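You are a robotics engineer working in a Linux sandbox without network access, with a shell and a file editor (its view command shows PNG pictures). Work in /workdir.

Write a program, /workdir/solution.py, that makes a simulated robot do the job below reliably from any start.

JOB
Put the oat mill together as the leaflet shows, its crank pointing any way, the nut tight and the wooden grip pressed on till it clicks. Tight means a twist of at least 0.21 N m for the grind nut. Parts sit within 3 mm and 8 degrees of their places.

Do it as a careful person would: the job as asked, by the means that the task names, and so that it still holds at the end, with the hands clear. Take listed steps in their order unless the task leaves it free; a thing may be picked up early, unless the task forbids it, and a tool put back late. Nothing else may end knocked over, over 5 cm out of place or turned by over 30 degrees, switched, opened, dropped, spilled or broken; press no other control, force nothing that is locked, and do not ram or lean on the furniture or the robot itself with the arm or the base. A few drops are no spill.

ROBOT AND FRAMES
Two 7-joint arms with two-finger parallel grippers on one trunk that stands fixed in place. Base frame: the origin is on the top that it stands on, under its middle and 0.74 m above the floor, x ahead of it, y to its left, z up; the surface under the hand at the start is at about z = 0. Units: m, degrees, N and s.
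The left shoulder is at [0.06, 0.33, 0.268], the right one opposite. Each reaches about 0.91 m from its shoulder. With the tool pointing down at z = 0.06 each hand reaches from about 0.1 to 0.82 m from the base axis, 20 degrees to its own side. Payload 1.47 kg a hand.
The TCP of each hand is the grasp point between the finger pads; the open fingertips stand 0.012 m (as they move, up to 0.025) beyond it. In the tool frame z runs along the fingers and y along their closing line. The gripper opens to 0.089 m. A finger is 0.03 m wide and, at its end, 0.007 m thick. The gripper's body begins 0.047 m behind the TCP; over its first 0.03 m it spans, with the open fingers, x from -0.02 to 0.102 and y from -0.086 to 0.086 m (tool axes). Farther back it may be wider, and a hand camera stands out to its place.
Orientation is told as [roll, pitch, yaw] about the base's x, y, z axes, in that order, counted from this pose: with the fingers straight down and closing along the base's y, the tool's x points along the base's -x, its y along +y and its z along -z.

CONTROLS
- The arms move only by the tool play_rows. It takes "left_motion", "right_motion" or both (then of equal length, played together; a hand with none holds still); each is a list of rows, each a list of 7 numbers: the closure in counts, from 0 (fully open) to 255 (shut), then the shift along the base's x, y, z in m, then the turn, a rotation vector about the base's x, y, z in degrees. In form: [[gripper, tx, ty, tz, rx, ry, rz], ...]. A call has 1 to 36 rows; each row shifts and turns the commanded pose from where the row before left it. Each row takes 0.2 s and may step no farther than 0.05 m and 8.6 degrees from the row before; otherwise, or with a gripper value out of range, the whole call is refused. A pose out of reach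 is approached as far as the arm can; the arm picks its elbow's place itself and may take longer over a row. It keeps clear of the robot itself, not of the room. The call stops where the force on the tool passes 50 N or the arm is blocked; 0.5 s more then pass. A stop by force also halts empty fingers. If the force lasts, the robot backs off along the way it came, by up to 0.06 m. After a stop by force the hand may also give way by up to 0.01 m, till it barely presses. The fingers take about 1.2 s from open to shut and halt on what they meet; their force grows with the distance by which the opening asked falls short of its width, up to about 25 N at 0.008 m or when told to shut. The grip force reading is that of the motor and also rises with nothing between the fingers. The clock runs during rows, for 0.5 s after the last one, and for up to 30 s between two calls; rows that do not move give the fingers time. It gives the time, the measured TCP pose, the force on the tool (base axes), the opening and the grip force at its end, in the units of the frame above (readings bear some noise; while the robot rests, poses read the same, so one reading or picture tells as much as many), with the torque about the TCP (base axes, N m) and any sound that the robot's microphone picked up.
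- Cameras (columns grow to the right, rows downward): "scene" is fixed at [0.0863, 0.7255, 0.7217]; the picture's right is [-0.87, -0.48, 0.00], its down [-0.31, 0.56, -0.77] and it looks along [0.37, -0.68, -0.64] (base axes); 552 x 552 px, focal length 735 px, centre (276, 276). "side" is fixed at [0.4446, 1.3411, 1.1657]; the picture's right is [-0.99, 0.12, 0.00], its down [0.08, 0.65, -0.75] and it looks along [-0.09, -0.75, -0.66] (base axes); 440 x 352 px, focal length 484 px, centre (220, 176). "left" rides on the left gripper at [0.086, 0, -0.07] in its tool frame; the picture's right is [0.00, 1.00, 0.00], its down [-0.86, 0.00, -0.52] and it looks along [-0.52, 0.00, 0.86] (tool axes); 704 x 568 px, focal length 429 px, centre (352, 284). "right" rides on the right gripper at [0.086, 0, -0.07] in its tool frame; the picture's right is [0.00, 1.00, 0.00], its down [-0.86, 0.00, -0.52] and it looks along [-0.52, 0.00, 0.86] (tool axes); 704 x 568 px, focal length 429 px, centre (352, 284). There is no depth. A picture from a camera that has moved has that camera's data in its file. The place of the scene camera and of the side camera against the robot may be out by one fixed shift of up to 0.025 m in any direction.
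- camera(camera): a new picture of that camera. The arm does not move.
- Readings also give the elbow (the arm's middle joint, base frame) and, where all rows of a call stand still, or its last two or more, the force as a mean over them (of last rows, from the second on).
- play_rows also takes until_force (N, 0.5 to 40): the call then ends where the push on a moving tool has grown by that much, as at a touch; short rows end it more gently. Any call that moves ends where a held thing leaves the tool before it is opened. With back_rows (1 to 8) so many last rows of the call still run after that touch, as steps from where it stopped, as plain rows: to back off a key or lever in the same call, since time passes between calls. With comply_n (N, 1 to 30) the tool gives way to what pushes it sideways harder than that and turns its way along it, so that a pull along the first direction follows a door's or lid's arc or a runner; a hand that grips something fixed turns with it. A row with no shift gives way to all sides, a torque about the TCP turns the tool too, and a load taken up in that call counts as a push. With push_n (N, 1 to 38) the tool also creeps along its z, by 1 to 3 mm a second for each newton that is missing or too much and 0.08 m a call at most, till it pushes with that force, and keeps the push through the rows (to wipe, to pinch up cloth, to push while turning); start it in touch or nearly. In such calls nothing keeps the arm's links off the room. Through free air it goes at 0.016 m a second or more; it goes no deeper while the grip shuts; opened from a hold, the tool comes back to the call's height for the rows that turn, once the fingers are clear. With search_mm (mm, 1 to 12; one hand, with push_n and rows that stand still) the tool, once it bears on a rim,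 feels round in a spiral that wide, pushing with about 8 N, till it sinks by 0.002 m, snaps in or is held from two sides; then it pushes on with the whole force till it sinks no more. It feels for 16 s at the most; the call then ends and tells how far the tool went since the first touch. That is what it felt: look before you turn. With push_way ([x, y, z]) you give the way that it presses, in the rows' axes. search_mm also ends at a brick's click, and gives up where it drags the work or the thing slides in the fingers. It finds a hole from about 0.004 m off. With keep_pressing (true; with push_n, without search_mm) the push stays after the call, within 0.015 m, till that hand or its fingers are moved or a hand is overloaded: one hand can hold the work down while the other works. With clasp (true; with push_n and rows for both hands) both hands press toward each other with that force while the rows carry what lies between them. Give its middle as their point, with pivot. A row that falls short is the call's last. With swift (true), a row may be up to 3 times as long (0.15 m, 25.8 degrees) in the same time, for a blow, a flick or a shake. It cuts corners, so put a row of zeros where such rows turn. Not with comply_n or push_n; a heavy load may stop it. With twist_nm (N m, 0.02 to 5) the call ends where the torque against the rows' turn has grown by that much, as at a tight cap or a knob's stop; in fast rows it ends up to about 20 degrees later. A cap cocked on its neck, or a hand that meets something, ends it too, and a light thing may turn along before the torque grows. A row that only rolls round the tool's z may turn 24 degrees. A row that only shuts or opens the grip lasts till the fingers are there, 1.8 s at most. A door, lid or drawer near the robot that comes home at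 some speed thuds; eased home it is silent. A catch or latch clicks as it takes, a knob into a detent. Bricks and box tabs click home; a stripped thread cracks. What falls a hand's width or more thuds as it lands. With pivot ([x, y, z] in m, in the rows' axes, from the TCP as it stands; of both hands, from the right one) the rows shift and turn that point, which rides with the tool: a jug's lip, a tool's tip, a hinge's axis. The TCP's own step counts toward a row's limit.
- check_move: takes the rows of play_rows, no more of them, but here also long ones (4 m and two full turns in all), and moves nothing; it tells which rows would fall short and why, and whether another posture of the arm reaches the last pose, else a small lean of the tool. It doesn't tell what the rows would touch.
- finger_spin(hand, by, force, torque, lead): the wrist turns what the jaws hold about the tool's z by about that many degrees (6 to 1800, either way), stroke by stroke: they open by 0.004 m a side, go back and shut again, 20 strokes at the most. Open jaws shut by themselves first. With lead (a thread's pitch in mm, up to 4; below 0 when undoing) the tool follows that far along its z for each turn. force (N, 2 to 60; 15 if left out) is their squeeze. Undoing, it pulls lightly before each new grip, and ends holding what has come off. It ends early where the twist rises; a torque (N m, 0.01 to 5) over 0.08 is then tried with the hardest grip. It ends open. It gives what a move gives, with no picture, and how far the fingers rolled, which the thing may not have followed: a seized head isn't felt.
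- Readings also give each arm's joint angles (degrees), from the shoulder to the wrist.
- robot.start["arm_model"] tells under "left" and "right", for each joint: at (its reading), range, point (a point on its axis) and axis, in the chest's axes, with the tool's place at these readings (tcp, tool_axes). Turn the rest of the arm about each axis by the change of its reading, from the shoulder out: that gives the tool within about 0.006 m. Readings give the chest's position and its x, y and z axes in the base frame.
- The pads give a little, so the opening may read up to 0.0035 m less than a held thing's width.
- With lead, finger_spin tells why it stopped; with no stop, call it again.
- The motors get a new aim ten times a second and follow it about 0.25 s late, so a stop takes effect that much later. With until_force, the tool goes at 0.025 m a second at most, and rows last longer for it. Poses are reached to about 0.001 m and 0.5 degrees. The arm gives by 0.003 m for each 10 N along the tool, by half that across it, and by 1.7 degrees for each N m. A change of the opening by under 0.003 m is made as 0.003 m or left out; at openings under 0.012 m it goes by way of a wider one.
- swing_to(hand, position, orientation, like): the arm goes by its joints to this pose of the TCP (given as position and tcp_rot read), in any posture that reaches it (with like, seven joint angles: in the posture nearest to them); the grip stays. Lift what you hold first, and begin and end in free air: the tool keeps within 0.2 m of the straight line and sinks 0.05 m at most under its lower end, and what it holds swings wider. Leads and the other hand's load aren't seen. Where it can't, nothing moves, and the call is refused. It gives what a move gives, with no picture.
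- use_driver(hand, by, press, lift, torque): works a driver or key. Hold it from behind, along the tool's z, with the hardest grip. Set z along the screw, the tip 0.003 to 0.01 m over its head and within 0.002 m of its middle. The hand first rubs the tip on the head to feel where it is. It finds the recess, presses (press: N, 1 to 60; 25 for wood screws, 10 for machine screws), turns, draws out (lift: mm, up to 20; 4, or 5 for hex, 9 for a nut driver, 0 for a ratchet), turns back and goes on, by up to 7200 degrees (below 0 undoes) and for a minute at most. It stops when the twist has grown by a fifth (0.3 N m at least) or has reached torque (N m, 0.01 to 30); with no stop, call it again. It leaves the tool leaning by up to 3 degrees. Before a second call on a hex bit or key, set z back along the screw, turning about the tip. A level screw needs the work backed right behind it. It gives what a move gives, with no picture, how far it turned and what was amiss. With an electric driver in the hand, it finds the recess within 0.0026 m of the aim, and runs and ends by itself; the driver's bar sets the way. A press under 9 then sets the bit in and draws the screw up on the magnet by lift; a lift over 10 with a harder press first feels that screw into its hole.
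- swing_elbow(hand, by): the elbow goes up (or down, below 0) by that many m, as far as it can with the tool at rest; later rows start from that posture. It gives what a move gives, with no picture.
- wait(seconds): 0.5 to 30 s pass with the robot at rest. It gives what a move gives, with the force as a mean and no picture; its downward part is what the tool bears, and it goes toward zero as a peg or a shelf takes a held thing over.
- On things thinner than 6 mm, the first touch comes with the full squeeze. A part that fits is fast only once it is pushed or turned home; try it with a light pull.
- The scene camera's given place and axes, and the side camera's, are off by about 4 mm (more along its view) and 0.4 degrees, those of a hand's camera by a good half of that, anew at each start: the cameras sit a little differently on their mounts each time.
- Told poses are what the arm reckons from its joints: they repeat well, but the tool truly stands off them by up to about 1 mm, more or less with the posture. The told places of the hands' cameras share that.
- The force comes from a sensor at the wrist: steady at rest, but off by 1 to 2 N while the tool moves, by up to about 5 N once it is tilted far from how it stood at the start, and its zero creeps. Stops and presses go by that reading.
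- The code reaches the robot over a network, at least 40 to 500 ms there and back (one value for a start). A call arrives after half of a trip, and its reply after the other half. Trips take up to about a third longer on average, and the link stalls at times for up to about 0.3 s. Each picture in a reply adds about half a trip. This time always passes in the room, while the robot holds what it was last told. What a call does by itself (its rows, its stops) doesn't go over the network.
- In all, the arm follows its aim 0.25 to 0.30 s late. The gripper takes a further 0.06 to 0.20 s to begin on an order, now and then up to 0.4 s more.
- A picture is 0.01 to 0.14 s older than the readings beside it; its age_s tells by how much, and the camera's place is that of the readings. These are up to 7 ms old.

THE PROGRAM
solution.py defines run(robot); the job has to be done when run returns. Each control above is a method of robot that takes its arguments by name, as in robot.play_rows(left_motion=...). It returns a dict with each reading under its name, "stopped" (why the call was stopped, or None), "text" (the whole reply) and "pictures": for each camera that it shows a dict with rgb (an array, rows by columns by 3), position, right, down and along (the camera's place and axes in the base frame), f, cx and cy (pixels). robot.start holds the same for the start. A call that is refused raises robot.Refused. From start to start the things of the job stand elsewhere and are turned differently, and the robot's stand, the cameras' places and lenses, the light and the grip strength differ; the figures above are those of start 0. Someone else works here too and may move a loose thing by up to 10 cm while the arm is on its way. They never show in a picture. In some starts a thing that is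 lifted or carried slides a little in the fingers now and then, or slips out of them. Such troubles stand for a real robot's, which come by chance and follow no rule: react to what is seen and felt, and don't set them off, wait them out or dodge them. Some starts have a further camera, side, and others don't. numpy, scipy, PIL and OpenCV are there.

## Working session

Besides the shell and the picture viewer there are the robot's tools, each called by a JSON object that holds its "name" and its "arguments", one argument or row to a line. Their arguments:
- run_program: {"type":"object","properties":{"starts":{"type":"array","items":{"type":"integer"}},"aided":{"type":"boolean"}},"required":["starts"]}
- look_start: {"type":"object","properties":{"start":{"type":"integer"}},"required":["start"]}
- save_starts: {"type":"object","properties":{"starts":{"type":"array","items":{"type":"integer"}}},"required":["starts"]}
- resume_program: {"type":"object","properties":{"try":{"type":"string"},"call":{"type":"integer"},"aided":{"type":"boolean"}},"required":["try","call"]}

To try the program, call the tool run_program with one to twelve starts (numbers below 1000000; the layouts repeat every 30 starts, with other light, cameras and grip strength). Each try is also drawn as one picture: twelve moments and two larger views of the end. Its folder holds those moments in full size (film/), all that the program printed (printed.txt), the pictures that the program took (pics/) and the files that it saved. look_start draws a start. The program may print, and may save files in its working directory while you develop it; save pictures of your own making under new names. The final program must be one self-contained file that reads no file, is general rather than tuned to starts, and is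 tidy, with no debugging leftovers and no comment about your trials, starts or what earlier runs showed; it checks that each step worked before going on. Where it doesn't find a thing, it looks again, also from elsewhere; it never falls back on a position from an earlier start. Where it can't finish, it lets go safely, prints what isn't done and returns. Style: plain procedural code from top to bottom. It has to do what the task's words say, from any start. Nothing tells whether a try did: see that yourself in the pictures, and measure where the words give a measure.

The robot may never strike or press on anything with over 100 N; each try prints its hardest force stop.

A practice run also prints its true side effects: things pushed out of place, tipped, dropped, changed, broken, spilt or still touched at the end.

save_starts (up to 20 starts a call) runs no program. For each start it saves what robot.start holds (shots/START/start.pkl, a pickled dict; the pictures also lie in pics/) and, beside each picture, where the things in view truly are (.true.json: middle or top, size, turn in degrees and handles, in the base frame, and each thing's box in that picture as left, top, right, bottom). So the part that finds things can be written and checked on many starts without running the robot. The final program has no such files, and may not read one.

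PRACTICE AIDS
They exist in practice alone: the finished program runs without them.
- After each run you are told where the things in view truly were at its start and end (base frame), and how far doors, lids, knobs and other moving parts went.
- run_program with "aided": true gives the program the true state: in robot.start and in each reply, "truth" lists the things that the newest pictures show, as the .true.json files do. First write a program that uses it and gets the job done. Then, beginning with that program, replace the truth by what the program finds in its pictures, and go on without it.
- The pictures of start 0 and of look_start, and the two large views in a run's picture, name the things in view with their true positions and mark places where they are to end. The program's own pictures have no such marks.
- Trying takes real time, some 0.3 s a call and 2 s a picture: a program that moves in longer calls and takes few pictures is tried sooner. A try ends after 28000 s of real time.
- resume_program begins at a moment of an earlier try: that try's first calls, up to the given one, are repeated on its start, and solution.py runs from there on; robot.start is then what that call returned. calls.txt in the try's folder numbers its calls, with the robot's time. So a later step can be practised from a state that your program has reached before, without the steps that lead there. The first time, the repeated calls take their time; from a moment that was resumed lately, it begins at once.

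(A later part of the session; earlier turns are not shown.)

{"name": "run_program", "arguments": {
  "starts": [250,251,252,253,254,255,256,257]
}}

```text
start 250: the program ran to its end; ended at 957 s after 429 calls; force stops 0; side effects: none; picture: runs/045_start250/film.png
truly, at the start (base frame, m): mill stand middle [0.213, 0.055, 0.085], turned -6.0 degrees; flour pan middle [0.342, 0.35, 0.023], turned 26.0 degrees; grey bed stone middle [0.139, 0.222, 0.009], turned -88.0 degrees; square drive sleeve middle [0.368, -0.345, 0.044], turned -90.0 degrees; beige runner stone middle [0.218, 0.305, 0.021], turned -90.0 degrees; copper hopper middle [0.288, -0.215, 0.026], turned -90.0 degrees; black crank middle [0.368, -0.224, 0.033], turned -90.0 degrees; white collar middle [0.166, -0.288, 0.01], turned 75.0 degrees; grind nut middle [0.186, -0.207, 0.018], turned -90.0 degrees; wooden grip middle [0.311, -0.333, 0.023], turned 14.0 degrees; oat mill leaflet middle [0.536, -0.054, 0.133], turned -88.0 degrees; parts board middle [0.293, 0.275, 0.005], turned -90.0 degrees; parts board middle [0.293, -0.275, 0.013], turned -90.0 degrees
truly, at the end (base frame, m): mill stand middle [0.213, 0.055, 0.085], turned -6.0 degrees; flour pan middle [0.212, 0.056, 0.031], turned -164.0 degrees; grey bed stone middle [0.213, 0.055, 0.065], turned -40.0 degrees; square drive sleeve middle [0.213, 0.055, 0.108], turned 3.0 degrees; beige runner stone middle [0.213, 0.055, 0.085], turned -89.0 degrees; copper hopper middle [0.213, 0.056, 0.112], turned 4.0 degrees; black crank middle [0.241, 0.057, 0.14], turned 3.0 degrees; white collar middle [0.213, 0.054, 0.148], turned 82.0 degrees; grind nut middle [0.213, 0.055, 0.16], turned -23.0 degrees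; wooden grip middle [0.278, 0.059, 0.151], turned -91.0 degrees
The oat mill is put together.

start 251: the program ran to its end; ended at 881 s after 396 calls; force stops 0; side effects: none; picture: runs/045_start251/film.png
truly, at the start (base frame, m): mill stand middle [0.344, -0.071, 0.085], turned 96.0 degrees; flour pan middle [0.431, 0.265, 0.023], turned 86.0 degrees; grey bed stone middle [0.261, 0.157, 0.019], turned -123.0 degrees; square drive sleeve middle [0.418, -0.397, 0.044], turned -93.0 degrees; beige runner stone middle [0.228, 0.255, 0.021], turned 42.0 degrees; copper hopper middle [0.349, -0.431, 0.026], turned 107.0 degrees; black crank middle [0.425, -0.276, 0.033], turned -93.0 degrees; white collar middle [0.262, -0.367, 0.015], turned 103.0 degrees; grind nut middle [0.221, -0.26, 0.012], turned -83.0 degrees; wooden grip middle [0.505, -0.358, 0.013], turned 28.0 degrees; parts board middle [0.347, -0.322, 0.013], turned -93.0 degrees; parts board middle [0.347, 0.212, 0.005], turned -87.0 degrees; oat mill leaflet middle [0.593, -0.05, 0.133], turned -90.0 degrees; teal washcloth middle [0.305, -0.53, 0.023], its own corners [[0.3, -0.539, 0.003], [0.413, -0.552, 0.005], [0.354, -0.583, 0.036], [0.176, -0.557, 0.003]], 26% lying open
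truly, at the end (base frame, m): mill stand middle [0.344, -0.071, 0.085], turned 96.0 degrees; flour pan middle [0.344, -0.071, 0.031], turned 26.0 degrees; grey bed stone middle [0.344, -0.071, 0.065], turned 147.0 degrees; square drive sleeve middle [0.343, -0.071, 0.108], turned -43.0 degrees; beige runner stone middle [0.343, -0.071, 0.085], turned 46.0 degrees; copper hopper middle [0.344, -0.07, 0.112], turned -133.0 degrees; black crank middle [0.365, -0.09, 0.14], turned -42.0 degrees; white collar middle [0.343, -0.071, 0.148], turned 38.0 degrees; grind nut middle [0.344, -0.071, 0.16], turned -77.0 degrees; wooden grip middle [0.392, -0.115, 0.151], turned -161.0 degrees; bath bomb press leaflet middle [0.592, 0.4, 0.893], turned -90.0 degrees
The oat mill is put together.

start 252: the program ran to its end; ended at 936 s after 418 calls; force stops 0; side effects: none; picture: runs/045_start252/film.png
truly, at the start (base frame, m): mill stand middle [0.337, 0.199, 0.085], turned 109.0 degrees; flour pan middle [0.408, 0.457, 0.023], turned 91.0 degrees; grey bed stone middle [0.273, 0.355, 0.019], turned -90.0 degrees; square drive sleeve middle [0.418, -0.195, 0.044], turned -90.0 degrees; beige runner stone middle [0.191, 0.37, 0.011], turned -34.0 degrees; copper hopper middle [0.284, -0.107, 0.026], turned 2.0 degrees; black crank middle [0.418, -0.074, 0.033], turned -90.0 degrees; white collar middle [0.194, -0.052, 0.005], turned -147.0 degrees; grind nut middle [0.201, -0.167, 0.008], turned 159.0 degrees; wooden grip middle [0.486, -0.162, 0.013], turned 15.0 degrees; parts board middle [0.343, 0.425, 0.005], turned -90.0 degrees; oat mill leaflet middle [0.598, 0.201, 0.133], turned -90.0 degrees; parts board middle [0.343, -0.125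, 0.013], turned -90.0 degrees
truly, at the end (base frame, m): mill stand middle [0.337, 0.199, 0.085], turned 109.0 degrees; flour pan middle [0.336, 0.2, 0.031], turned 60.0 degrees; grey bed stone middle [0.336, 0.199, 0.065], turned -90.0 degrees; square drive sleeve middle [0.337, 0.2, 0.107], turned 46.0 degrees; beige runner stone middle [0.336, 0.2, 0.085], turned -134.0 degrees; copper hopper middle [0.337, 0.199, 0.112], turned -44.0 degrees; black crank middle [0.316, 0.18, 0.14], turned -135.0 degrees; white collar middle [0.337, 0.2, 0.148], turned -135.0 degrees; grind nut middle [0.337, 0.199, 0.16], turned -73.0 degrees; wooden grip middle [0.29, 0.153, 0.151], turned 103.0 degrees
Mishap: the beige runner stone can't be lined up
The oat mill is put together.

start 253: the program ran to its end; ended at 947 s after 375 calls; force stops 0; side effects: none; picture: runs/045_start253/film.png
truly, at the start (base frame, m): mill stand middle [0.343, -0.068, 0.085], turned -96.0 degrees; flour pan middle [0.434, 0.266, 0.023], turned -123.0 degrees; grey bed stone middle [0.223, 0.138, 0.019], turned 47.0 degrees; square drive sleeve middle [0.418, -0.395, 0.044], turned -90.0 degrees; beige runner stone middle [0.214, 0.249, 0.018], turned -138.0 degrees; copper hopper middle [0.27, -0.235, 0.026], turned 78.0 degrees; black crank middle [0.418, -0.274, 0.033], turned -90.0 degrees; white collar middle [0.257, -0.369, 0.015], turned -116.0 degrees; grind nut middle [0.191, -0.296, 0.008], turned -121.0 degrees; wooden grip middle [0.369, -0.304, 0.023], turned -116.0 degrees; oat mill leaflet middle [0.587, -0.044, 0.133], turned -90.0 degrees; parts board middle [0.345, 0.223, 0.005], turned -94.0 degrees; parts board middle [0.343, -0.325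, 0.013], turned -90.0 degrees; teal washcloth middle [0.305, -0.53, 0.023], its own corners [[0.3, -0.539, 0.003], [0.413, -0.552, 0.005], [0.354, -0.583, 0.036], [0.176, -0.557, 0.003]], 26% lying open
truly, at the end (base frame, m): mill stand middle [0.343, -0.068, 0.085], turned -96.0 degrees; flour pan middle [0.344, -0.068, 0.031], turned 178.0 degrees; grey bed stone middle [0.343, -0.068, 0.065], turned -13.0 degrees; square drive sleeve middle [0.343, -0.067, 0.107], turned -28.0 degrees; beige runner stone middle [0.343, -0.068, 0.085], turned 62.0 degrees; copper hopper middle [0.343, -0.067, 0.112], turned 154.0 degrees; black crank middle [0.369, -0.081, 0.14], turned -28.0 degrees; white collar middle [0.343, -0.068, 0.148], turned -176.0 degrees; grind nut middle [0.343, -0.068, 0.16], turned 167.0 degrees; wooden grip middle [0.401, -0.098, 0.151], turned 7.0 degrees; bath bomb press leaflet middle [0.592, 0.4, 0.893], turned -90.0 degrees
The oat mill is put together.

start 254: the program ran to its end; ended at 891 s after 373 calls; force stops 0; side effects: none; picture: runs/045_start254/film.png
truly, at the start (base frame, m): mill stand middle [0.381, -0.047, 0.085], turned 95.0 degrees; flour pan middle [0.435, 0.2, 0.023], turned -106.0 degrees; grey bed stone middle [0.294, 0.217, 0.019], turned -166.0 degrees; square drive sleeve middle [0.484, -0.366, 0.044], turned -87.0 degrees; beige runner stone middle [0.265, 0.316, 0.019], turned 125.0 degrees; copper hopper middle [0.388, -0.272, 0.026], turned -174.0 degrees; black crank middle [0.478, -0.245, 0.033], turned -87.0 degrees; white collar middle [0.242, -0.259, 0.005], turned -49.0 degrees; grind nut middle [0.22, -0.209, 0.008], turned -4.0 degrees; wooden grip middle [0.414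, -0.395, 0.023], turned -111.0 degrees; parts board middle [0.392, 0.263, 0.005], turned -92.0 degrees; parts board middle [0.406, -0.3, 0.013], turned -87.0 degrees; oat mill leaflet middle [0.648, -0.003, 0.133], turned -91.0 degrees; teal washcloth middle [0.355, -0.48, 0.023], its own corners [[0.35, -0.489, 0.003], [0.463, -0.502, 0.005], [0.404, -0.533, 0.036], [0.226, -0.507, 0.003]], 26% lying open
truly, at the end (base frame, m): mill stand middle [0.381, -0.047, 0.085], turned 95.0 degrees; flour pan middle [0.382, -0.046, 0.031], turned -135.0 degrees; grey bed stone middle [0.382, -0.046, 0.065], turned 135.0 degrees; square drive sleeve middle [0.381, -0.047, 0.107], turned -46.0 degrees; beige runner stone middle [0.382, -0.047, 0.085], turned 135.0 degrees; copper hopper middle [0.382, -0.048, 0.112], turned -136.0 degrees; black crank middle [0.401, -0.068, 0.14], turned -46.0 degrees; white collar middle [0.381, -0.046, 0.148], turned 98.0 degrees; grind nut middle [0.381, -0.047, 0.16], turned 28.0 degrees; wooden grip middle [0.427, -0.095, 0.151], turned -27.0 degrees
The oat mill is put together.

start 255: the program ran to its end; ended at 950 s after 366 calls; force stops 0; side effects: none; picture: runs/045_start255/film.png
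truly, at the start (base frame, m): mill stand middle [0.39, -0.044, 0.085], turned 93.0 degrees; flour pan middle [0.435, 0.382, 0.023], turned 19.0 degrees; grey bed stone middle [0.322, 0.185, 0.019], turned -83.0 degrees; square drive sleeve middle [0.472, -0.349, 0.044], turned -94.0 degrees; beige runner stone middle [0.275, 0.288, 0.021], turned -135.0 degrees; copper hopper middle [0.307, -0.392, 0.024], turned 74.0 degrees; black crank middle [0.48, -0.228, 0.033], turned -94.0 degrees; white collar middle [0.283, -0.186, 0.012], turned 79.0 degrees; grind nut middle [0.304, -0.249, 0.018], turned -123.0 degrees; wooden grip middle [0.472, -0.431, 0.013], turned -130.0 degrees; parts board middle [0.402, -0.274, 0.013], turned -94.0 degrees; parts board middle [0.383, 0.263, 0.005], turned -83.0 degrees; oat mill leaflet middle [0.652, -0.008, 0.133], turned -90.0 degrees; teal washcloth middle [0.355, -0.48, 0.023], its own corners [[0.35, -0.489, 0.003], [0.463, -0.502, 0.005], [0.404, -0.533, 0.036], [0.226, -0.507, 0.003]], 26% lying open
truly, at the end (base frame, m): mill stand middle [0.39, -0.044, 0.085], turned 93.0 degrees; flour pan middle [0.391, -0.044, 0.031], turned -42.0 degrees; grey bed stone middle [0.39, -0.044, 0.065], turned -129.0 degrees; square drive sleeve middle [0.39, -0.044, 0.108], turned -49.0 degrees; beige runner stone middle [0.39, -0.044, 0.085], turned -137.0 degrees; copper hopper middle [0.39, -0.044, 0.112], turned 132.0 degrees; black crank middle [0.409, -0.065, 0.14], turned -49.0 degrees; white collar middle [0.39, -0.045, 0.148], turned -25.0 degrees; grind nut middle [0.39, -0.044, 0.16], turned 160.0 degrees; wooden grip middle [0.433, -0.093, 0.151], turned -115.0 degrees
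The oat mill is put together.

start 256: the program ran to its end; ended at 889 s after 367 calls; force stops 0; side effects: none; picture: runs/045_start256/film.png
truly, at the start (base frame, m): mill stand middle [0.292, -0.116, 0.085], turned -99.0 degrees; flour pan middle [0.422, 0.228, 0.023], turned 76.0 degrees; grey bed stone middle [0.21, 0.135, 0.016], turned -138.0 degrees; square drive sleeve middle [0.418, -0.445, 0.044], turned -90.0 degrees; beige runner stone middle [0.262, 0.238, 0.021], turned -15.0 degrees; copper hopper middle [0.327, -0.34, 0.026], turned 13.0 degrees; black crank middle [0.418, -0.324, 0.033], turned -90.0 degrees; white collar middle [0.203, -0.424, 0.005], turned -2.0 degrees; grind nut middle [0.247, -0.32, 0.018], turned -113.0 degrees; wooden grip middle [0.427, -0.487, 0.023], turned -151.0 degrees; oat mill leaflet middle [0.582, -0.119, 0.133], turned -90.0 degrees; parts board middle [0.343, 0.175, 0.005], turned -90.0 degrees; parts board middle [0.343, -0.375, 0.013], turned -90.0 degrees; teal washcloth middle [0.305, -0.58, 0.023], its own corners [[0.3, -0.589, 0.003], [0.413, -0.602, 0.005], [0.354, -0.633, 0.036], [0.176, -0.607, 0.003]], 26% lying open
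truly, at the end (base frame, m): mill stand middle [0.292, -0.116, 0.085], turned -99.0 degrees; flour pan middle [0.292, -0.116, 0.031], turned 31.0 degrees; grey bed stone middle [0.292, -0.116, 0.065], turned -81.0 degrees; square drive sleeve middle [0.291, -0.116, 0.107], turned -35.0 degrees; beige runner stone middle [0.292, -0.116, 0.085], turned -33.0 degrees; copper hopper middle [0.291, -0.116, 0.112], turned 55.0 degrees; black crank middle [0.315, -0.133, 0.14], turned -36.0 degrees; white collar middle [0.292, -0.116, 0.148], turned 103.0 degrees; grind nut middle [0.292, -0.116, 0.16], turned -27.0 degrees; wooden grip middle [0.345, -0.154, 0.151], turned -126.0 degrees; bath bomb press leaflet middle [0.592, 0.35, 0.893], turned -90.0 degrees
The oat mill is put together.

start 257: the program ran to its end; ended at 1076 s after 445 calls; force stops 0; side effects: none; picture: runs/045_start257/film.png
truly, at the start (base frame, m): mill stand middle [0.282, -0.097, 0.085], turned 140.0 degrees; flour pan middle [0.37, 0.23, 0.023], turned 39.0 degrees; grey bed stone middle [0.208, 0.092, 0.019], turned -136.0 degrees; square drive sleeve middle [0.368, -0.445, 0.044], turned -90.0 degrees; beige runner stone middle [0.133, 0.211, 0.011], turned -107.0 degrees; copper hopper middle [0.272, -0.472, 0.026], turned 146.0 degrees; black crank middle [0.368, -0.324, 0.033], turned -90.0 degrees; white collar middle [0.168, -0.365, 0.011], turned 82.0 degrees; grind nut middle [0.217, -0.368, 0.018], turned 75.0 degrees; wooden grip middle [0.226, -0.275, 0.023], turned 155.0 degrees; oat mill leaflet middle [0.543, -0.1, 0.133], turned -90.0 degrees; teal washcloth middle [0.255, -0.58, 0.023], its own corners [[0.25, -0.589, 0.003], [0.363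, -0.602, 0.005], [0.304, -0.633, 0.036], [0.126, -0.607, 0.003]], 26% lying open; parts board middle [0.289, 0.181, 0.005], turned -82.0 degrees; parts board middle [0.293, -0.375, 0.013], turned -90.0 degrees
truly, at the end (base frame, m): mill stand middle [0.282, -0.097, 0.085], turned 140.0 degrees; flour pan middle [0.283, -0.097, 0.031], turned -22.0 degrees; grey bed stone middle [0.282, -0.098, 0.065], turned -167.0 degrees; square drive sleeve middle [0.283, -0.097, 0.108], turned -14.0 degrees; beige runner stone middle [0.284, -0.096, 0.085], turned 75.0 degrees; copper hopper middle [0.284, -0.097, 0.112], turned -105.0 degrees; black crank middle [0.312, -0.103, 0.14], turned -14.0 degrees; white collar middle [0.283, -0.097, 0.148], turned -136.0 degrees; grind nut middle [0.282, -0.097, 0.16], turned -107.0 degrees; wooden grip middle [0.348, -0.112, 0.151], turned 48.0 degrees
The oat mill is put together.
```

View /workdir/runs/045_start252/film.png

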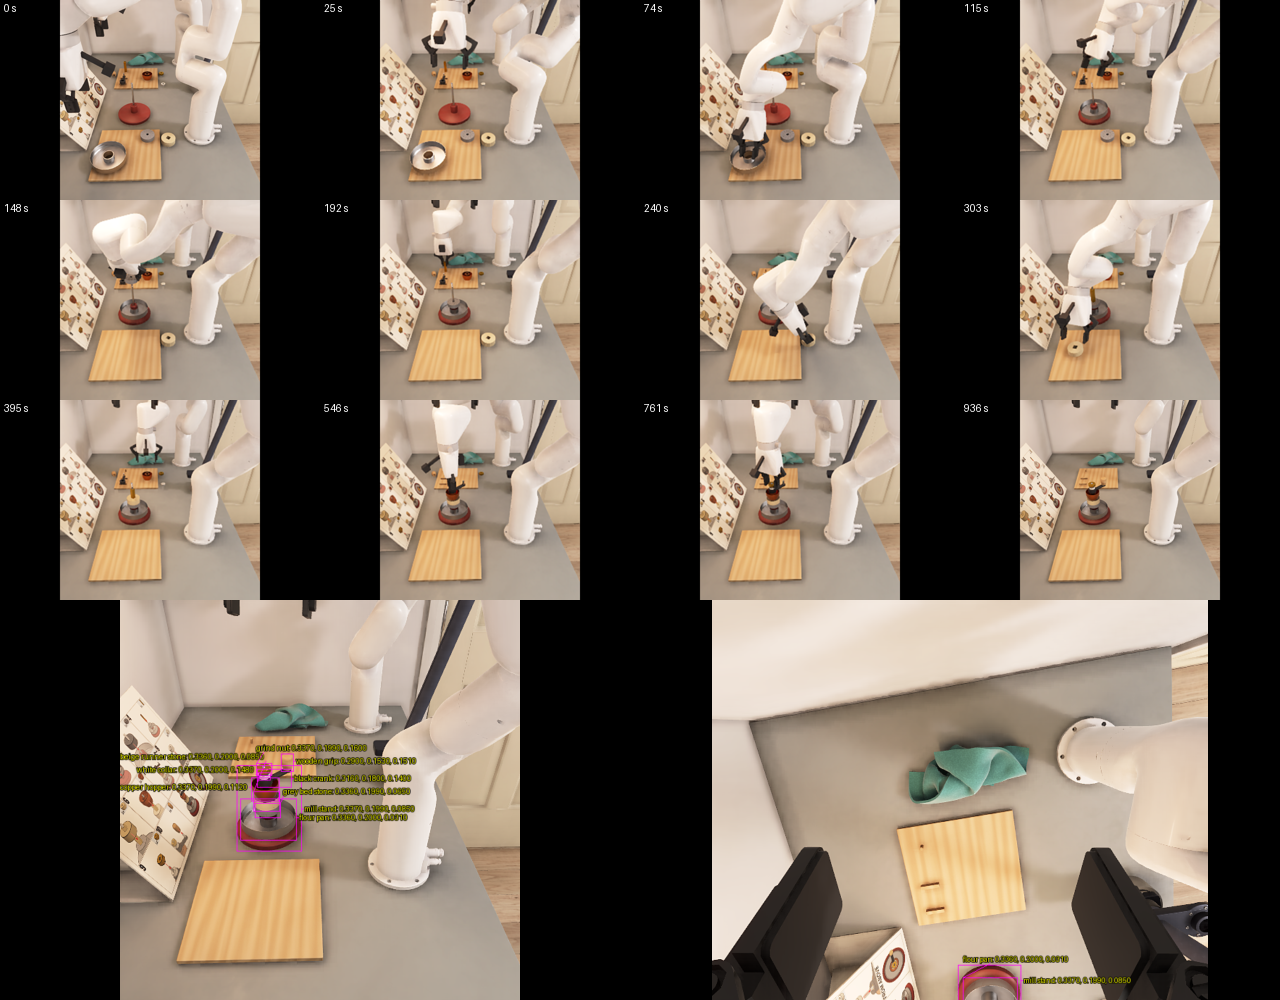

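```bash
cd /workdir && ls runs/045_start252; for s in 250 251 252 253 254 255 256 257; do echo == $s; grep -n -i -E "finger_spin|twist_nm|click" runs/045_start$s/calls.txt | cut -c1-260 | tail -6; done; grep -n -A62 "^def screw\|^def tighten" solution.py | head -120
```

```text
calls.txt
film
film.png
pics
printed.txt
solution.py
== 250
305:305 612.6 s finger_spin
307:307 665.5 s finger_spin
309:309 717.6 s finger_spin
311:311 742.4 s finger_spin
== 251
303:303 599.4 s finger_spin
305:305 650.6 s finger_spin
307:307 702.1 s finger_spin
309:309 718.3 s finger_spin
== 252
332:332 656.2 s finger_spin
334:334 708.6 s finger_spin
336:336 760.7 s finger_spin
338:338 779.2 s finger_spin
== 253
280:280 625.5 s finger_spin
282:282 676.5 s finger_spin
284:284 728.2 s finger_spin
286:286 753.5 s finger_spin
== 254
285:285 594.0 s finger_spin
287:287 647.1 s finger_spin
289:289 699.9 s finger_spin
291:291 727.5 s finger_spin
== 255
281:281 646.1 s finger_spin
283:283 698.8 s finger_spin
285:285 751.7 s finger_spin
287:287 777.8 s finger_spin
== 256
278:278 592.5 s finger_spin
280:280 644.7 s finger_spin
282:282 696.6 s finger_spin
284:284 723.1 s finger_spin
== 257
357:357 779.1 s finger_spin
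359:359 833.1 s finger_spin
361:361 887.4 s finger_spin
363:363 904.8 s finger_spin
2166:def tighten(robot, world, hand):
2167-    """Turns the nut, which is on the shaft and between the fingers, till it is tight."""
2168-    start, nut = world["aim"][hand], world["poses"]["nut"]
2169-    for _ in range(6):
2170-        take_reply(world, robot.finger_spin(hand=hand, by=720, force=15, torque=NUT_TWIST, lead=NUT_LEAD * 1000))
2171-        world["aim"][hand], world["closure"][hand] = tool_pose(world, hand), closure_for(opening_of(world, hand))
2172-        position, R = world["aim"][hand]
2173-        world["poses"]["nut"] = shifted(nut, EZ * (position[2] - start[0][2]))
2174-        stop, above = world["reading"]["stopped"] or "", world["poses"]["nut"][0][2] - PARTS["nut"]["seat"]
2175-        if stop or above < -0.008:
2176-            break
2177-        move(robot, world, hand, (position, upright_to(-R[:, 2]).T @ R))
2178-    rise(robot, world, hand, 0.05)
2179-    look_at(world, "nut", [take_picture(robot, world, hand)])
2180-    if "torque asked for" not in stop or not is_seated(world, "nut"):
2181-        raise Trouble("the grind nut is not tight")
2182-    world["fast"].add("nut")
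2183-
2184-
2185-def has_clicked(world):
2186-    return any(sound in world["heard"] for sound in ("snap", "click"))
2187-
2188-
2189-def press_home(robot, world):
2190-    """Presses the grip, which sits on its pin, with shut fingertips till it clicks."""
2191-    top = world["poses"]["grip"][0] + EZ * (PARTS["grip"]["height"] + fingertip(0))
2192-    routes = [[(top + EZ * up, tool_rotation(yaw)) for up in (0.035, 0)] for yaw in range(0, 360, 15)]
2193-    for hand in sorted(HANDS, key=lambda hand: hand in world["parked"]):
2194-        park(robot, world, other_hand(hand))
2195-        if go(robot, world, hand, routes, np.zeros(len(routes)), OPEN_HAND, solids_of(world)) is not None:
2196-            break
2197-    else:
2198-        raise Trouble("the wooden grip is out of reach")
2199-    if look_at(world, "grip", [take_picture(robot, world, hand)]) < FAINT or not has_gone_in(world, "grip"):
2200-        world["last seen"]["grip"] = world["poses"].pop("grip")[0]
2201-        raise Trouble("the wooden grip is not on its pin")
2202-    set_fingers(robot, world, hand, 0)
2203-    top = world["poses"]["grip"][0] + EZ * (PARTS["grip"]["height"] + fingertip(0))
2204-    move(robot, world, hand, (top + EZ * 0.007, world["aim"][hand][1]), 0.01)
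2205-    rest = force_on(world, hand)
2206-    if lower(robot, world, hand, 0.014, 0.001, 3):
2207-        for _ in range(16):
2208-            push = force_on(world, hand) - rest
2209-            if has_clicked(world) or push[2] > 42:
2210-                world["fast"].add("grip")
2211-                break
2212-            move(robot, world, hand, shifted(world["aim"][hand], push * (0.0004, 0.0004, 0) - 0.003 * EZ), 0.0012)
2213-    rise(robot, world, hand, 0.08)
2214-    set_fingers(robot, world, hand, FULL_OPENING)
2215-    score, world["poses"]["grip"] = search_shaft(world, "grip", [take_picture(robot, world, hand)])
2216-    if score < 0.3 or not is_seated(world, "grip"):
2217-        world["fast"].discard("grip")
2218-    if "grip" not in world["fast"]:
2219-        raise Trouble("the wooden grip has not clicked")
2220-
2221-
2222-def put_on(robot, world, name):
2223-    hand = world["held"]["hand"]
2224-    for _ in range(3):
2225-        aim = go_to_mill(robot, world, name)
2226-        world["heard"] = ""
2227-        if enter(robot, world, name, aim):
2228-            if name == "nut":
```

{"name": "run_program", "arguments": {
  "starts": [258,259,260,261,262,263,264,265]
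}}

```text
start 258: the program ran to its end; ended at 1059 s after 406 calls; force stops 0; side effects: none; picture: runs/046_start258/film.png
truly, at the start (base frame, m): mill stand middle [0.422, 0.018, 0.085], turned -60.0 degrees; flour pan middle [0.466, 0.388, 0.023], turned -62.0 degrees; grey bed stone middle [0.284, 0.254, 0.019], turned -86.0 degrees; square drive sleeve middle [0.464, -0.363, 0.044], turned -95.0 degrees; beige runner stone middle [0.289, 0.334, 0.021], turned -23.0 degrees; copper hopper middle [0.401, -0.183, 0.026], turned -177.0 degrees; black crank middle [0.473, -0.243, 0.033], turned -95.0 degrees; white collar middle [0.295, -0.247, 0.015], turned 144.0 degrees; grind nut middle [0.258, -0.188, 0.008], turned 46.0 degrees; wooden grip middle [0.401, -0.392, 0.023], turned 80.0 degrees; parts board middle [0.396, 0.295, 0.005], turned -86.0 degrees; parts board middle [0.394, -0.288, 0.013], turned -95.0 degrees; oat mill leaflet middle [0.643, 0.0, 0.133], turned -90.0 degrees; teal washcloth middle [0.355, -0.48, 0.023], its own corners [[0.35, -0.489, 0.003], [0.463, -0.502, 0.005], [0.404, -0.533, 0.036], [0.226, -0.507, 0.003]], 26% lying open
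truly, at the end (base frame, m): mill stand middle [0.428, 0.014, 0.085], turned -54.0 degrees; flour pan middle [0.429, 0.015, 0.031], turned -114.0 degrees; grey bed stone middle [0.428, 0.014, 0.065], turned -53.0 degrees; square drive sleeve middle [0.429, 0.015, 0.108], turned -23.0 degrees; beige runner stone middle [0.429, 0.014, 0.085], turned -23.0 degrees; copper hopper middle [0.429, 0.015, 0.112], turned 157.0 degrees; black crank middle [0.417, -0.011, 0.14], turned -115.0 degrees; white collar middle [0.429, 0.014, 0.148], turned 148.0 degrees; grind nut middle [0.428, 0.014, 0.16], turned -53.0 degrees; wooden grip middle [0.401, -0.045, 0.151], turned 112.0 degrees
Mishap: the beige runner stone is not in the fingers
Mishap: the copper hopper is not in the fingers
The oat mill is put together.

start 259: the program ran to its end; ended at 902 s after 391 calls; force stops 0; side effects: none; picture: runs/046_start259/film.png
truly, at the start (base frame, m): mill stand middle [0.348, -0.081, 0.085], turned -104.0 degrees; flour pan middle [0.473, 0.238, 0.023], turned -18.0 degrees; grey bed stone middle [0.24, 0.167, 0.009], turned 152.0 degrees; square drive sleeve middle [0.468, -0.445, 0.044], turned -90.0 degrees; beige runner stone middle [0.318, 0.205, 0.021], turned -90.0 degrees; copper hopper middle [0.388, -0.265, 0.026], turned -96.0 degrees; black crank middle [0.468, -0.324, 0.033], turned -90.0 degrees; white collar middle [0.152, -0.345, 0.005], turned 11.0 degrees; grind nut middle [0.306, -0.385, 0.018], turned -33.0 degrees; wooden grip middle [0.308, -0.455, 0.023], turned -37.0 degrees; parts board middle [0.393, 0.175, 0.005], turned -90.0 degrees; parts board middle [0.393, -0.375, 0.013], turned -90.0 degrees; oat mill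 leaflet middle [0.651, -0.108, 0.133], turned -90.0 degrees; teal washcloth middle [0.355, -0.58, 0.023], its own corners [[0.35, -0.589, 0.003], [0.463, -0.602, 0.005], [0.404, -0.633, 0.036], [0.226, -0.607, 0.003]], 26% lying open
truly, at the end (base frame, m): mill stand middle [0.348, -0.081, 0.085], turned -104.0 degrees; flour pan middle [0.348, -0.081, 0.031], turned -78.0 degrees; grey bed stone middle [0.348, -0.082, 0.065], turned -177.0 degrees; square drive sleeve middle [0.349, -0.081, 0.108], turned -30.0 degrees; beige runner stone middle [0.349, -0.082, 0.085], turned -119.0 degrees; copper hopper middle [0.35, -0.081, 0.112], turned -31.0 degrees; black crank middle [0.374, -0.096, 0.14], turned -31.0 degrees; white collar middle [0.349, -0.082, 0.148], turned -70.0 degrees; grind nut middle [0.348, -0.081, 0.16], turned -115.0 degrees; wooden grip middle [0.406, -0.115, 0.151], turned 45.0 degrees
Mishap: the fingers can't get round the white collar
The oat mill is put together.

start 260: the program ran to its end; ended at 1068 s after 407 calls; force stops 0; side effects: none; picture: runs/046_start260/film.png
truly, at the start (base frame, m): mill stand middle [0.408, -0.019, 0.085], turned -116.0 degrees; flour pan middle [0.506, 0.298, 0.023], turned 92.0 degrees; grey bed stone middle [0.323, 0.205, 0.019], turned -90.0 degrees; square drive sleeve middle [0.46, -0.33, 0.044], turned -90.0 degrees; beige runner stone middle [0.289, 0.309, 0.021], turned -94.0 degrees; copper hopper middle [0.384, -0.18, 0.026], turned 25.0 degrees; black crank middle [0.459, -0.209, 0.033], turned -90.0 degrees; white collar middle [0.304, -0.304, 0.015], turned -84.0 degrees; grind nut middle [0.252, -0.228, 0.009], turned -67.0 degrees; wooden grip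 middle [0.372, -0.292, 0.023], turned 143.0 degrees; parts board middle [0.384, -0.261, 0.013], turned -90.0 degrees; oat mill leaflet middle [0.646, -0.048, 0.133], turned -90.0 degrees; parts board middle [0.393, 0.275, 0.005], turned -90.0 degrees; teal washcloth middle [0.355, -0.48, 0.023], its own corners [[0.35, -0.489, 0.003], [0.463, -0.502, 0.005], [0.404, -0.533, 0.036], [0.226, -0.507, 0.003]], 26% lying open
truly, at the end (base frame, m): mill stand middle [0.408, -0.019, 0.085], turned -116.0 degrees; flour pan middle [0.408, -0.019, 0.031], turned 30.0 degrees; grey bed stone middle [0.408, -0.019, 0.065], turned -135.0 degrees; square drive sleeve middle [0.407, -0.019, 0.108], turned -43.0 degrees; beige runner stone middle [0.408, -0.019, 0.085], turned 47.0 degrees; copper hopper middle [0.407, -0.02, 0.112], turned 47.0 degrees; black crank middle [0.429, -0.039, 0.14], turned -42.0 degrees; white collar middle [0.408, -0.019, 0.148], turned -69.0 degrees; grind nut middle [0.408, -0.019, 0.16], turned 179.0 degrees; wooden grip middle [0.457, -0.064, 0.151], turned -83.0 degrees
Mishap: the grey bed stone is not in the fingers
The oat mill is put together.

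start 261: the program ran to its end; ended at 945 s after 411 calls; force stops 0; side effects: none; picture: runs/046_start261/film.png
truly, at the start (base frame, m): mill stand middle [0.33, -0.072, 0.085], turned 65.0 degrees; flour pan middle [0.473, 0.266, 0.023], turned 180.0 degrees; grey bed stone middle [0.193, 0.133, 0.009], turned -146.0 degrees; square drive sleeve middle [0.418, -0.395, 0.044], turned -90.0 degrees; beige runner stone middle [0.199, 0.234, 0.011], turned 164.0 degrees; copper hopper middle [0.318, -0.231, 0.026], turned 140.0 degrees; black crank middle [0.418, -0.274, 0.033], turned -90.0 degrees; white collar middle [0.162, -0.237, 0.005], turned -169.0 degrees; grind nut middle [0.165, -0.292, 0.008], turned -72.0 degrees; wooden grip middle [0.287, -0.384, 0.023], turned 178.0 degrees; oat mill leaflet middle [0.598, -0.04, 0.133], turned -90.0 degrees; parts board middle [0.348, 0.198, 0.005], turned -92.0 degrees; parts board middle [0.343, -0.325, 0.013], turned -90.0 degrees; teal washcloth middle [0.305, -0.53, 0.023], its own corners [[0.3, -0.539, 0.003], [0.413, -0.552, 0.005], [0.354, -0.583, 0.036], [0.176, -0.557, 0.003]], 26% lying open
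truly, at the end (base frame, m): mill stand middle [0.33, -0.072, 0.085], turned 65.0 degrees; flour pan middle [0.33, -0.073, 0.031], turned 131.0 degrees; grey bed stone middle [0.33, -0.072, 0.065], turned -65.0 degrees; square drive sleeve middle [0.33, -0.073, 0.108], turned -30.0 degrees; beige runner stone middle [0.33, -0.073, 0.085], turned -120.0 degrees; copper hopper middle [0.33, -0.072, 0.112], turned 151.0 degrees; black crank middle [0.355, -0.087, 0.14], turned -31.0 degrees; white collar middle [0.33, -0.072, 0.148], turned -173.0 degrees; grind nut middle [0.33, -0.072, 0.16], turned -107.0 degrees; wooden grip middle [0.386, -0.106, 0.151], turned 10.0 degrees; bath bomb press leaflet middle [0.592, 0.4, 0.893], turned -90.0 degrees
Mishap: the grind nut is not in the fingers
The oat mill is put together.

start 262: the program ran to its end; ended at 1060 s after 473 calls; force stops 0; side effects: none; picture: runs/046_start262/film.png
truly, at the start (base frame, m): mill stand middle [0.197, 0.039, 0.085], turned -29.0 degrees; flour pan middle [0.322, 0.238, 0.023], turned -19.0 degrees; grey bed stone middle [0.159, 0.2, 0.016], turned -46.0 degrees; square drive sleeve middle [0.368, -0.345, 0.044], turned -90.0 degrees; beige runner stone middle [0.157, 0.287, 0.017], turned -80.0 degrees; copper hopper middle [0.306, -0.362, 0.026], turned 133.0 degrees; black crank middle [0.368, -0.224, 0.033], turned -90.0 degrees; white collar middle [0.213, -0.188, 0.015], turned 167.0 degrees; grind nut middle [0.126, -0.249, 0.008], turned -171.0 degrees; wooden grip middle [0.22, -0.285, 0.023], turned 145.0 degrees; oat mill leaflet middle [0.543, -0.022, 0.133], turned -90.0 degrees; parts board middle [0.293, 0.275, 0.005], turned -90.0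 degrees; parts board middle [0.293, -0.275, 0.013], turned -90.0 degrees
truly, at the end (base frame, m): mill stand middle [0.197, 0.039, 0.085], turned -29.0 degrees; flour pan middle [0.197, 0.038, 0.031], turned 163.0 degrees; grey bed stone middle [0.197, 0.039, 0.065], turned 11.0 degrees; square drive sleeve middle [0.198, 0.039, 0.108], turned -16.0 degrees; beige runner stone middle [0.197, 0.04, 0.085], turned 165.0 degrees; copper hopper middle [0.198, 0.04, 0.112], turned -107.0 degrees; black crank middle [0.226, 0.032, 0.14], turned -16.0 degrees; white collar middle [0.197, 0.04, 0.148], turned -22.0 degrees; grind nut middle [0.197, 0.039, 0.16], turned -167.0 degrees; wooden grip middle [0.262, 0.022, 0.151], turned -27.0 degrees; bath bomb press leaflet middle [0.542, 0.45, 0.893], turned -90.0 degrees
Mishap: the beige runner stone can't be put on with this hold
The oat mill is put together.

start 263: the program ran to its end; ended at 1155 s after 443 calls; force stops 0; side effects: none; picture: runs/046_start263/film.png
truly, at the start (base frame, m): mill stand middle [0.325, -0.162, 0.085], turned 100.0 degrees; flour pan middle [0.385, 0.223, 0.023], turned -151.0 degrees; grey bed stone middle [0.236, 0.183, 0.019], turned -66.0 degrees; square drive sleeve middle [0.42, -0.483, 0.044], turned -90.0 degrees; beige runner stone middle [0.205, 0.103, 0.016], turned 177.0 degrees; copper hopper middle [0.335, -0.335, 0.026], turned -121.0 degrees; black crank middle [0.42, -0.362, 0.033], turned -90.0 degrees; white collar middle [0.153, -0.399, 0.005], turned -16.0 degrees; grind nut middle [0.259, -0.379, 0.018], turned -94.0 degrees; wooden grip middle [0.299, -0.496, 0.023], turned 28.0 degrees; oat mill leaflet middle [0.595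, -0.052, 0.133], turned -91.0 degrees; teal washcloth middle [0.305, -0.63, 0.023], its own corners [[0.3, -0.639, 0.003], [0.413, -0.652, 0.005], [0.354, -0.683, 0.036], [0.176, -0.657, 0.003]], 26% lying open; parts board middle [0.354, 0.133, 0.005], turned -91.0 degrees; parts board middle [0.345, -0.413, 0.013], turned -90.0 degrees
truly, at the end (base frame, m): mill stand middle [0.325, -0.162, 0.085], turned 100.0 degrees; flour pan middle [0.325, -0.163, 0.031], turned 147.0 degrees; grey bed stone middle [0.325, -0.163, 0.065], turned -168.0 degrees; square drive sleeve middle [0.326, -0.162, 0.107], turned -32.0 degrees; beige runner stone middle [0.326, -0.162, 0.085], turned 148.0 degrees; copper hopper middle [0.325, -0.161, 0.112], turned -32.0 degrees; black crank middle [0.35, -0.177, 0.14], turned -32.0 degrees; white collar middle [0.325, -0.162, 0.148], turned 36.0 degrees; grind nut middle [0.325, -0.162, 0.16], turned 3.0 degrees; wooden grip middle [0.382, -0.196, 0.151], turned -102.0 degrees
Mishap: the square drive sleeve is not in the fingers
Mishap: the beige runner stone is not in the fingers
The oat mill is put together.

start 264: the program ran to its end; ended at 945 s after 390 calls; force stops 0; side effects: none; picture: runs/046_start264/film.png
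truly, at the start (base frame, m): mill stand middle [0.404, 0.142, 0.085], turned -107.0 degrees; flour pan middle [0.484, 0.431, 0.023], turned -166.0 degrees; grey bed stone middle [0.323, 0.305, 0.019], turned -90.0 degrees; square drive sleeve middle [0.468, -0.245, 0.044], turned -90.0 degrees; beige runner stone middle [0.24, 0.329, 0.011], turned 29.0 degrees; copper hopper middle [0.394, -0.146, 0.026], turned -116.0 degrees; black crank middle [0.468, -0.124, 0.033], turned -90.0 degrees; white collar middle [0.161, -0.128, 0.005], turned -118.0 degrees; grind nut middle [0.234, -0.194, 0.008], turned 23.0 degrees; wooden grip middle [0.42, -0.281, 0.023], turned 134.0 degrees; parts board middle [0.393, 0.375, 0.005], turned -90.0 degrees; parts board middle [0.393, -0.175, 0.013], turned -90.0 degrees; oat mill leaflet middle [0.633, 0.095, 0.133], turned -91.0 degrees; teal washcloth middle [0.355, -0.38, 0.023], its own corners [[0.35, -0.389, 0.003], [0.463, -0.402, 0.005], [0.404, -0.433, 0.036], [0.226, -0.407, 0.003]], 26% lying open
truly, at the end (base frame, m): mill stand middle [0.404, 0.143, 0.085], turned -107.0 degrees; flour pan middle [0.404, 0.143, 0.031], turned 165.0 degrees; grey bed stone middle [0.404, 0.143, 0.065], turned -135.0 degrees; square drive sleeve middle [0.404, 0.143, 0.108], turned -27.0 degrees; beige runner stone middle [0.405, 0.143, 0.085], turned -28.0 degrees; copper hopper middle [0.404, 0.143, 0.112], turned -116.0 degrees; black crank middle [0.39, 0.117, 0.14], turned -118.0 degrees; white collar middle [0.404, 0.143, 0.148], turned -13.0 degrees; grind nut middle [0.404, 0.143, 0.16], turned 166.0 degrees; wooden grip middle [0.373, 0.084, 0.151], turned -22.0 degrees
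The oat mill is put together.

start 265: the program ran to its end; ended at 1159 s after 457 calls; force stops 0; side effects: none; picture: runs/046_start265/film.png
truly, at the start (base frame, m): mill stand middle [0.412, 0.129, 0.085], turned -179.0 degrees; flour pan middle [0.401, 0.465, 0.023], turned -140.0 degrees; grey bed stone middle [0.311, 0.328, 0.019], turned -95.0 degrees; square drive sleeve middle [0.479, -0.252, 0.044], turned -88.0 degrees; beige runner stone middle [0.234, 0.394, 0.011], turned -70.0 degrees; copper hopper middle [0.397, -0.183, 0.026], turned -177.0 degrees; black crank middle [0.475, -0.131, 0.033], turned -88.0 degrees; white collar middle [0.308, -0.159, 0.015], turned 128.0 degrees; grind nut middle [0.246, -0.193, 0.008], turned -99.0 degrees; wooden grip middle [0.328, -0.292, 0.023], turned 145.0 degrees; oat mill leaflet middle [0.645, 0.101, 0.133], turned -91.0 degrees; parts board middle [0.388, 0.391, 0.005], turned -95.0 degrees; parts board middle [0.402, -0.185, 0.013], turned -88.0 degrees; teal washcloth middle [0.355, -0.38, 0.023], its own corners [[0.35, -0.389, 0.003], [0.463, -0.402, 0.005], [0.404, -0.433, 0.036], [0.226, -0.407, 0.003]], 26% lying open
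truly, at the end (base frame, m): mill stand middle [0.412, 0.129, 0.085], turned -179.0 degrees; flour pan middle [0.413, 0.13, 0.031], turned 175.0 degrees; grey bed stone middle [0.412, 0.13, 0.065], turned -155.0 degrees; square drive sleeve middle [0.413, 0.129, 0.108], turned -33.0 degrees; beige runner stone middle [0.413, 0.129, 0.085], turned 148.0 degrees; copper hopper middle [0.413, 0.129, 0.112], turned -124.0 degrees; black crank middle [0.396, 0.105, 0.14], turned -124.0 degrees; white collar middle [0.413, 0.129, 0.148], turned 154.0 degrees; grind nut middle [0.412, 0.129, 0.16], turned 49.0 degrees; wooden grip middle [0.375, 0.074, 0.151], turned -29.0 degrees
Mishap: the square drive sleeve is not in the fingers
Mishap: the beige runner stone is not in the fingers
Mishap: the black crank is not in the fingers
The oat mill is put together.
```

```bash
cd /workdir && grep -n -A32 "^PARTS" solution.py | cut -c1-170; cat pic.py | head -30; for s in 258 260 263 265; do ls runs/046_start$s/pics | grep png | wc -l; done; ls runs/046_start260/pics | grep png | tr '\n' ' '
```

```text
598:PARTS = {
599-    "stand": {
600-        "title": "mill stand", "radius": 0.074, "height": 0.016, "sides": 0,
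601-        "form": shape(FOOT, lathe([(0.016, 0.018), (0.016, 0.054), (0.0145, 0.056)], soft=(0, 1), spacing=0.008),
602-                      lathe([(0.004, 0.06), (0.004, 0.165)], soft=(0, 1), spacing=0.012)[1]),
603-        "solids": [drum(0.074, 0, 0.018), drum(0.016, 0, 0.056), drum(0.004, 0, SHAFT_TIP)]},
604-    "pan": {
605-        "title": "flour pan", "radius": 0.062, "height": 0.026, "sides": 0, "seat": 0.018, "held": (0.02, 0.002, 0.024),
606-        "form": shape(lathe([(0.059, 0), (0.0625, 0.004), (0.0625, 0.026)], soft=(1,), spacing=0.008),
607-                      face_ring(0.0616, 0.026), ring(0.058, 0.002, (-1, 0.1), (-1, 0.1)),
608-                      face_ring(0.02, 0.024), both_faces(face_ring, 0.0167, 0.024)),
609-        "solids": [drum(0.062, 0, 0.026, 0.06), drum(0.062, 0, 0.003), drum(0.02, 0, 0.024)]},
610-    "bed": {
611-        "title": "grey bed stone", "radius": 0.028, "height": 0.018, "sides": 0, "seat": 0.056, "held": (0.028, 0, 0.018),
612-        "form": shape(lathe([(0.028, 0), (0.028, 0.018)]), both_faces(face_ring, 0.0045, 0.0175, count=12)),
613-        "solids": [drum(0.028, 0, 0.018)]},
614-    "sleeve": {
615-        "title": "square drive sleeve", "radius": 0.01, "height": 0.067, "sides": 4, "seat": 0.074,
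616-        "held": (0.007, 0.04, 0.067),
617-        "form": shape(prism(0.0069, 0.0069, 0, 0.067, 8), both_faces(face_ring, 0.0045, 0.067, count=12)),
618-        "solids": [block((0, 0, 0.0335), np.eye(3), (0.014, 0.014, 0.067))]},
619-    "runner": {
620-        "title": "beige runner stone", "radius": 0.028, "height": 0.022, "sides": 4, "seat": 0.074,
621-        "held": (0.028, 0, 0.022),
622-        "form": shape(lathe([(0.028, 0), (0.028, 0.022)]), both_faces(square_hole, 0.0074, 0.022)),
623-        "solids": [drum(0.028, 0, 0.022)]},
624-    "hopper": {
625-        "title": "copper hopper", "radius": 0.029, "height": 0.032, "sides": 4, "seat": 0.096,
626-        "held": (0.029, 0.018, 0.032),
627-        "form": shape(lathe([(0.021, 0), (0.029, 0.018), (0.029, 0.032)], soft=(1,)), face_ring(0.028, 0.032),
628-                      both_faces(face_ring, 0.014, 0.032), both_faces(square_hole, 0.0074, 0.032)),
629-        "solids": [drum(0.022, 0, 0.01), drum(0.026, 0.007, 0.016), drum(0.029, 0.014, 0.032)]},
630-    "crank": {
# pic.py RUN n n n : montage of saved pictures
import sys,glob,pickle,cv2,numpy as np
d=[x for x in glob.glob("/workdir/runs/%03d_*"%int(sys.argv[1].split(":")[0])) if ":" not in sys.argv[1] or x.endswith("start"+sys.argv[1].split(":")[1])][0]
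ims=[]
for n in sys.argv[2:]:
    im=cv2.imdecode(pickle.load(open(d+'/s%03d.pkl'%int(n),'rb'))['rgb'],1)[:,:,::-1].copy()
    cv2.putText(im,n,(5,20),0,0.7,(0,0,255),2); ims.append(im)
c=2 if len(ims)<5 else 3
while len(ims)%c and len(ims)>1: ims.append(ims[0]*0)
im=np.vstack([np.hstack(ims[i:i+c]) for i in range(0,len(ims),c)])
if c==3: im=cv2.resize(im,None,fx=.67,fy=.67,interpolation=cv2.INTER_AREA)
cv2.imwrite('/workdir/v/a.png',im)
89
88
95
100
000_left.png 000_right.png 000_scene.png 000_side.png 002_left.png 005_left.png 007_left.png 013_right.png 016_right.png 018_right.png 023_left.png 027_left.png 033_left.png 043_left.png 046_left.png 060_left.png 064_left.png 068_left.png 074_left.png 085_left.png 088_left.png 090_left.png 094_left.png 097_left.png 103_left.png 112_left.png 114_left.png 124_left.png 131_right.png 134_right.png 140_right.png 149_right.png 151_right.png 160_right.png 166_left.png 169_left.png 175_left.png 185_left.png 187_left.png 198_left.png 205_right.png 209_right.png 215_right.png 223_right.png 225_right.png 238_right.png 241_right.png 244_right.png 249_right.png 258_right.png 260_right.png 269_right.png 275_right.png 278_right.png 280_right.png 283_right.png 289_right.png 295_right.png 297_right.png 307_right.png 312_right.png 315_right.png 320_right.png 323_right.png 329_right.png 333_right.png 340_right.png 344_right.png 347_right.png 352_right.png 358_right.png 360_right.png 378_right.png 382_right.png 385_right.png 387_right.png 391_right.png 396_right.png 400_right.png 408_right.png 413_right.png 416_right.png 421_right.png 430_right.png 432_right.png 440_right.png 442_right.png 454_right.png 
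```

View /workdir/runs/046_start258/film.png

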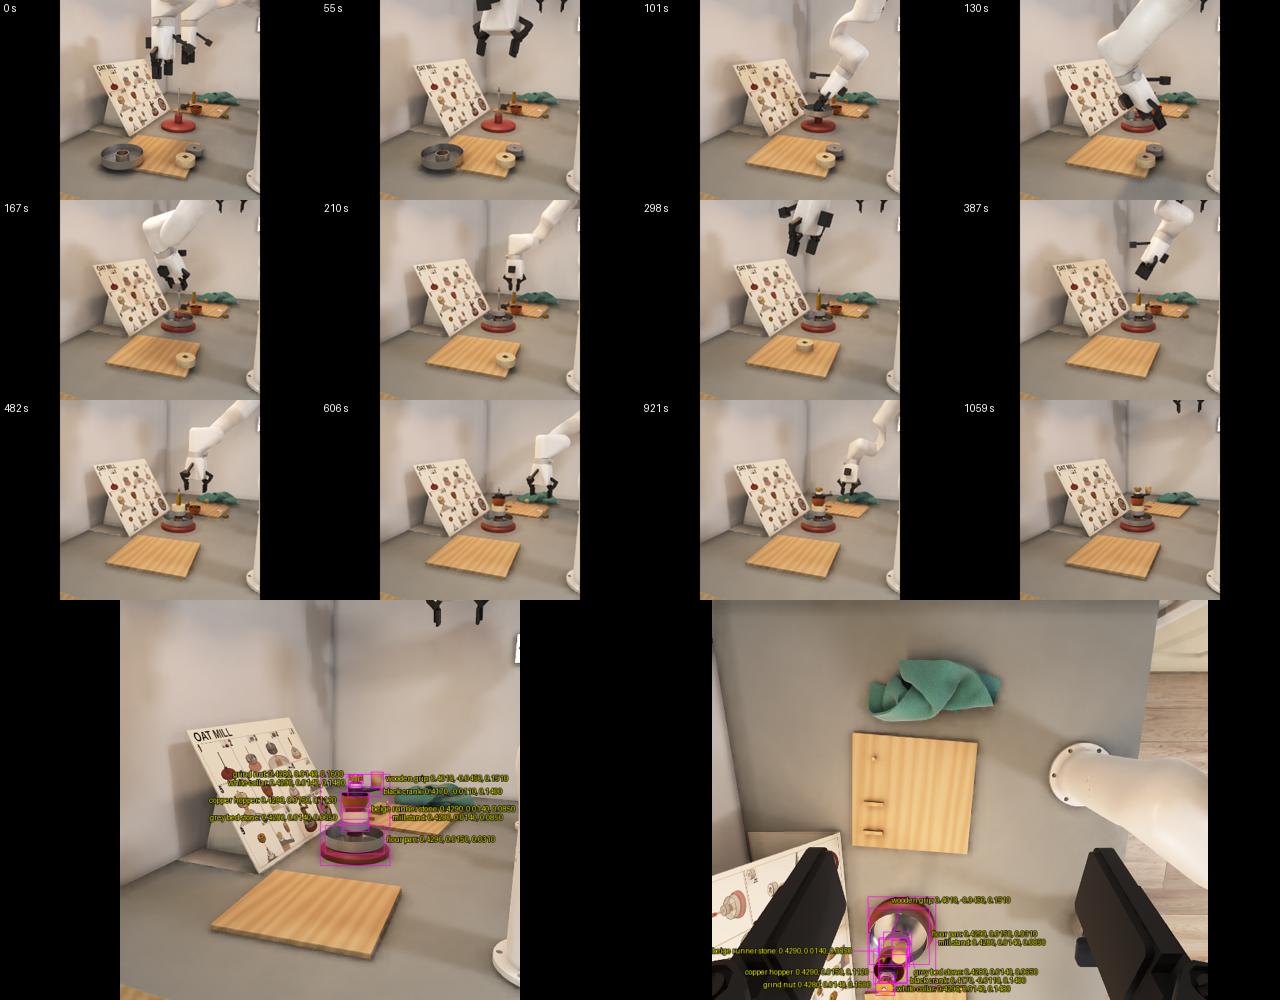

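```bash
cd /workdir && cat > /tmp/m.py <<'E'
import sys,cv2,numpy as np,glob
def tile(f,box=(152,40,552,440),size=320):
    im=cv2.imread(f)[box[1]:box[3],box[0]:box[2]]
    im=cv2.resize(im,(size,size),interpolation=cv2.INTER_AREA)
    cv2.putText(im,f.split('start')[1].replace('/pics','')[:-4],(4,16),0,0.5,(255,0,0),1); return im
fs=sys.argv[2:]; c=int(sys.argv[1])
ims=[tile(f,size=1280//c) for f in fs]
while len(ims)%c: ims.append(ims[0]*0)
cv2.imwrite('v/a.png',np.vstack([np.hstack(ims[i:i+c]) for i in range(0,len(ims),c)]))
E
P=runs/046_start260/pics; python3 /tmp/m.py 4 $P/068_left.png $P/085_left.png $P/094_left.png $P/097_left.png $P/112_left.png $P/124_left.png $P/149_right.png $P/160_right.png; grep -n -i "groove" solution.py | cut -c1-200
```

```text
1013:    """A part's pose; the bed stone's is turned over if the pictures show its twelve grooves to be on the other face."""
1025:            grooves, noise = power[[12, 24]].mean(), power[[10, 11, 13, 14, 22, 23, 25, 26]].mean()
1026:            votes += facing * (1 if grooves > 0.5 + 2.5 * noise else -1 if grooves < 0.8 else 0)
```

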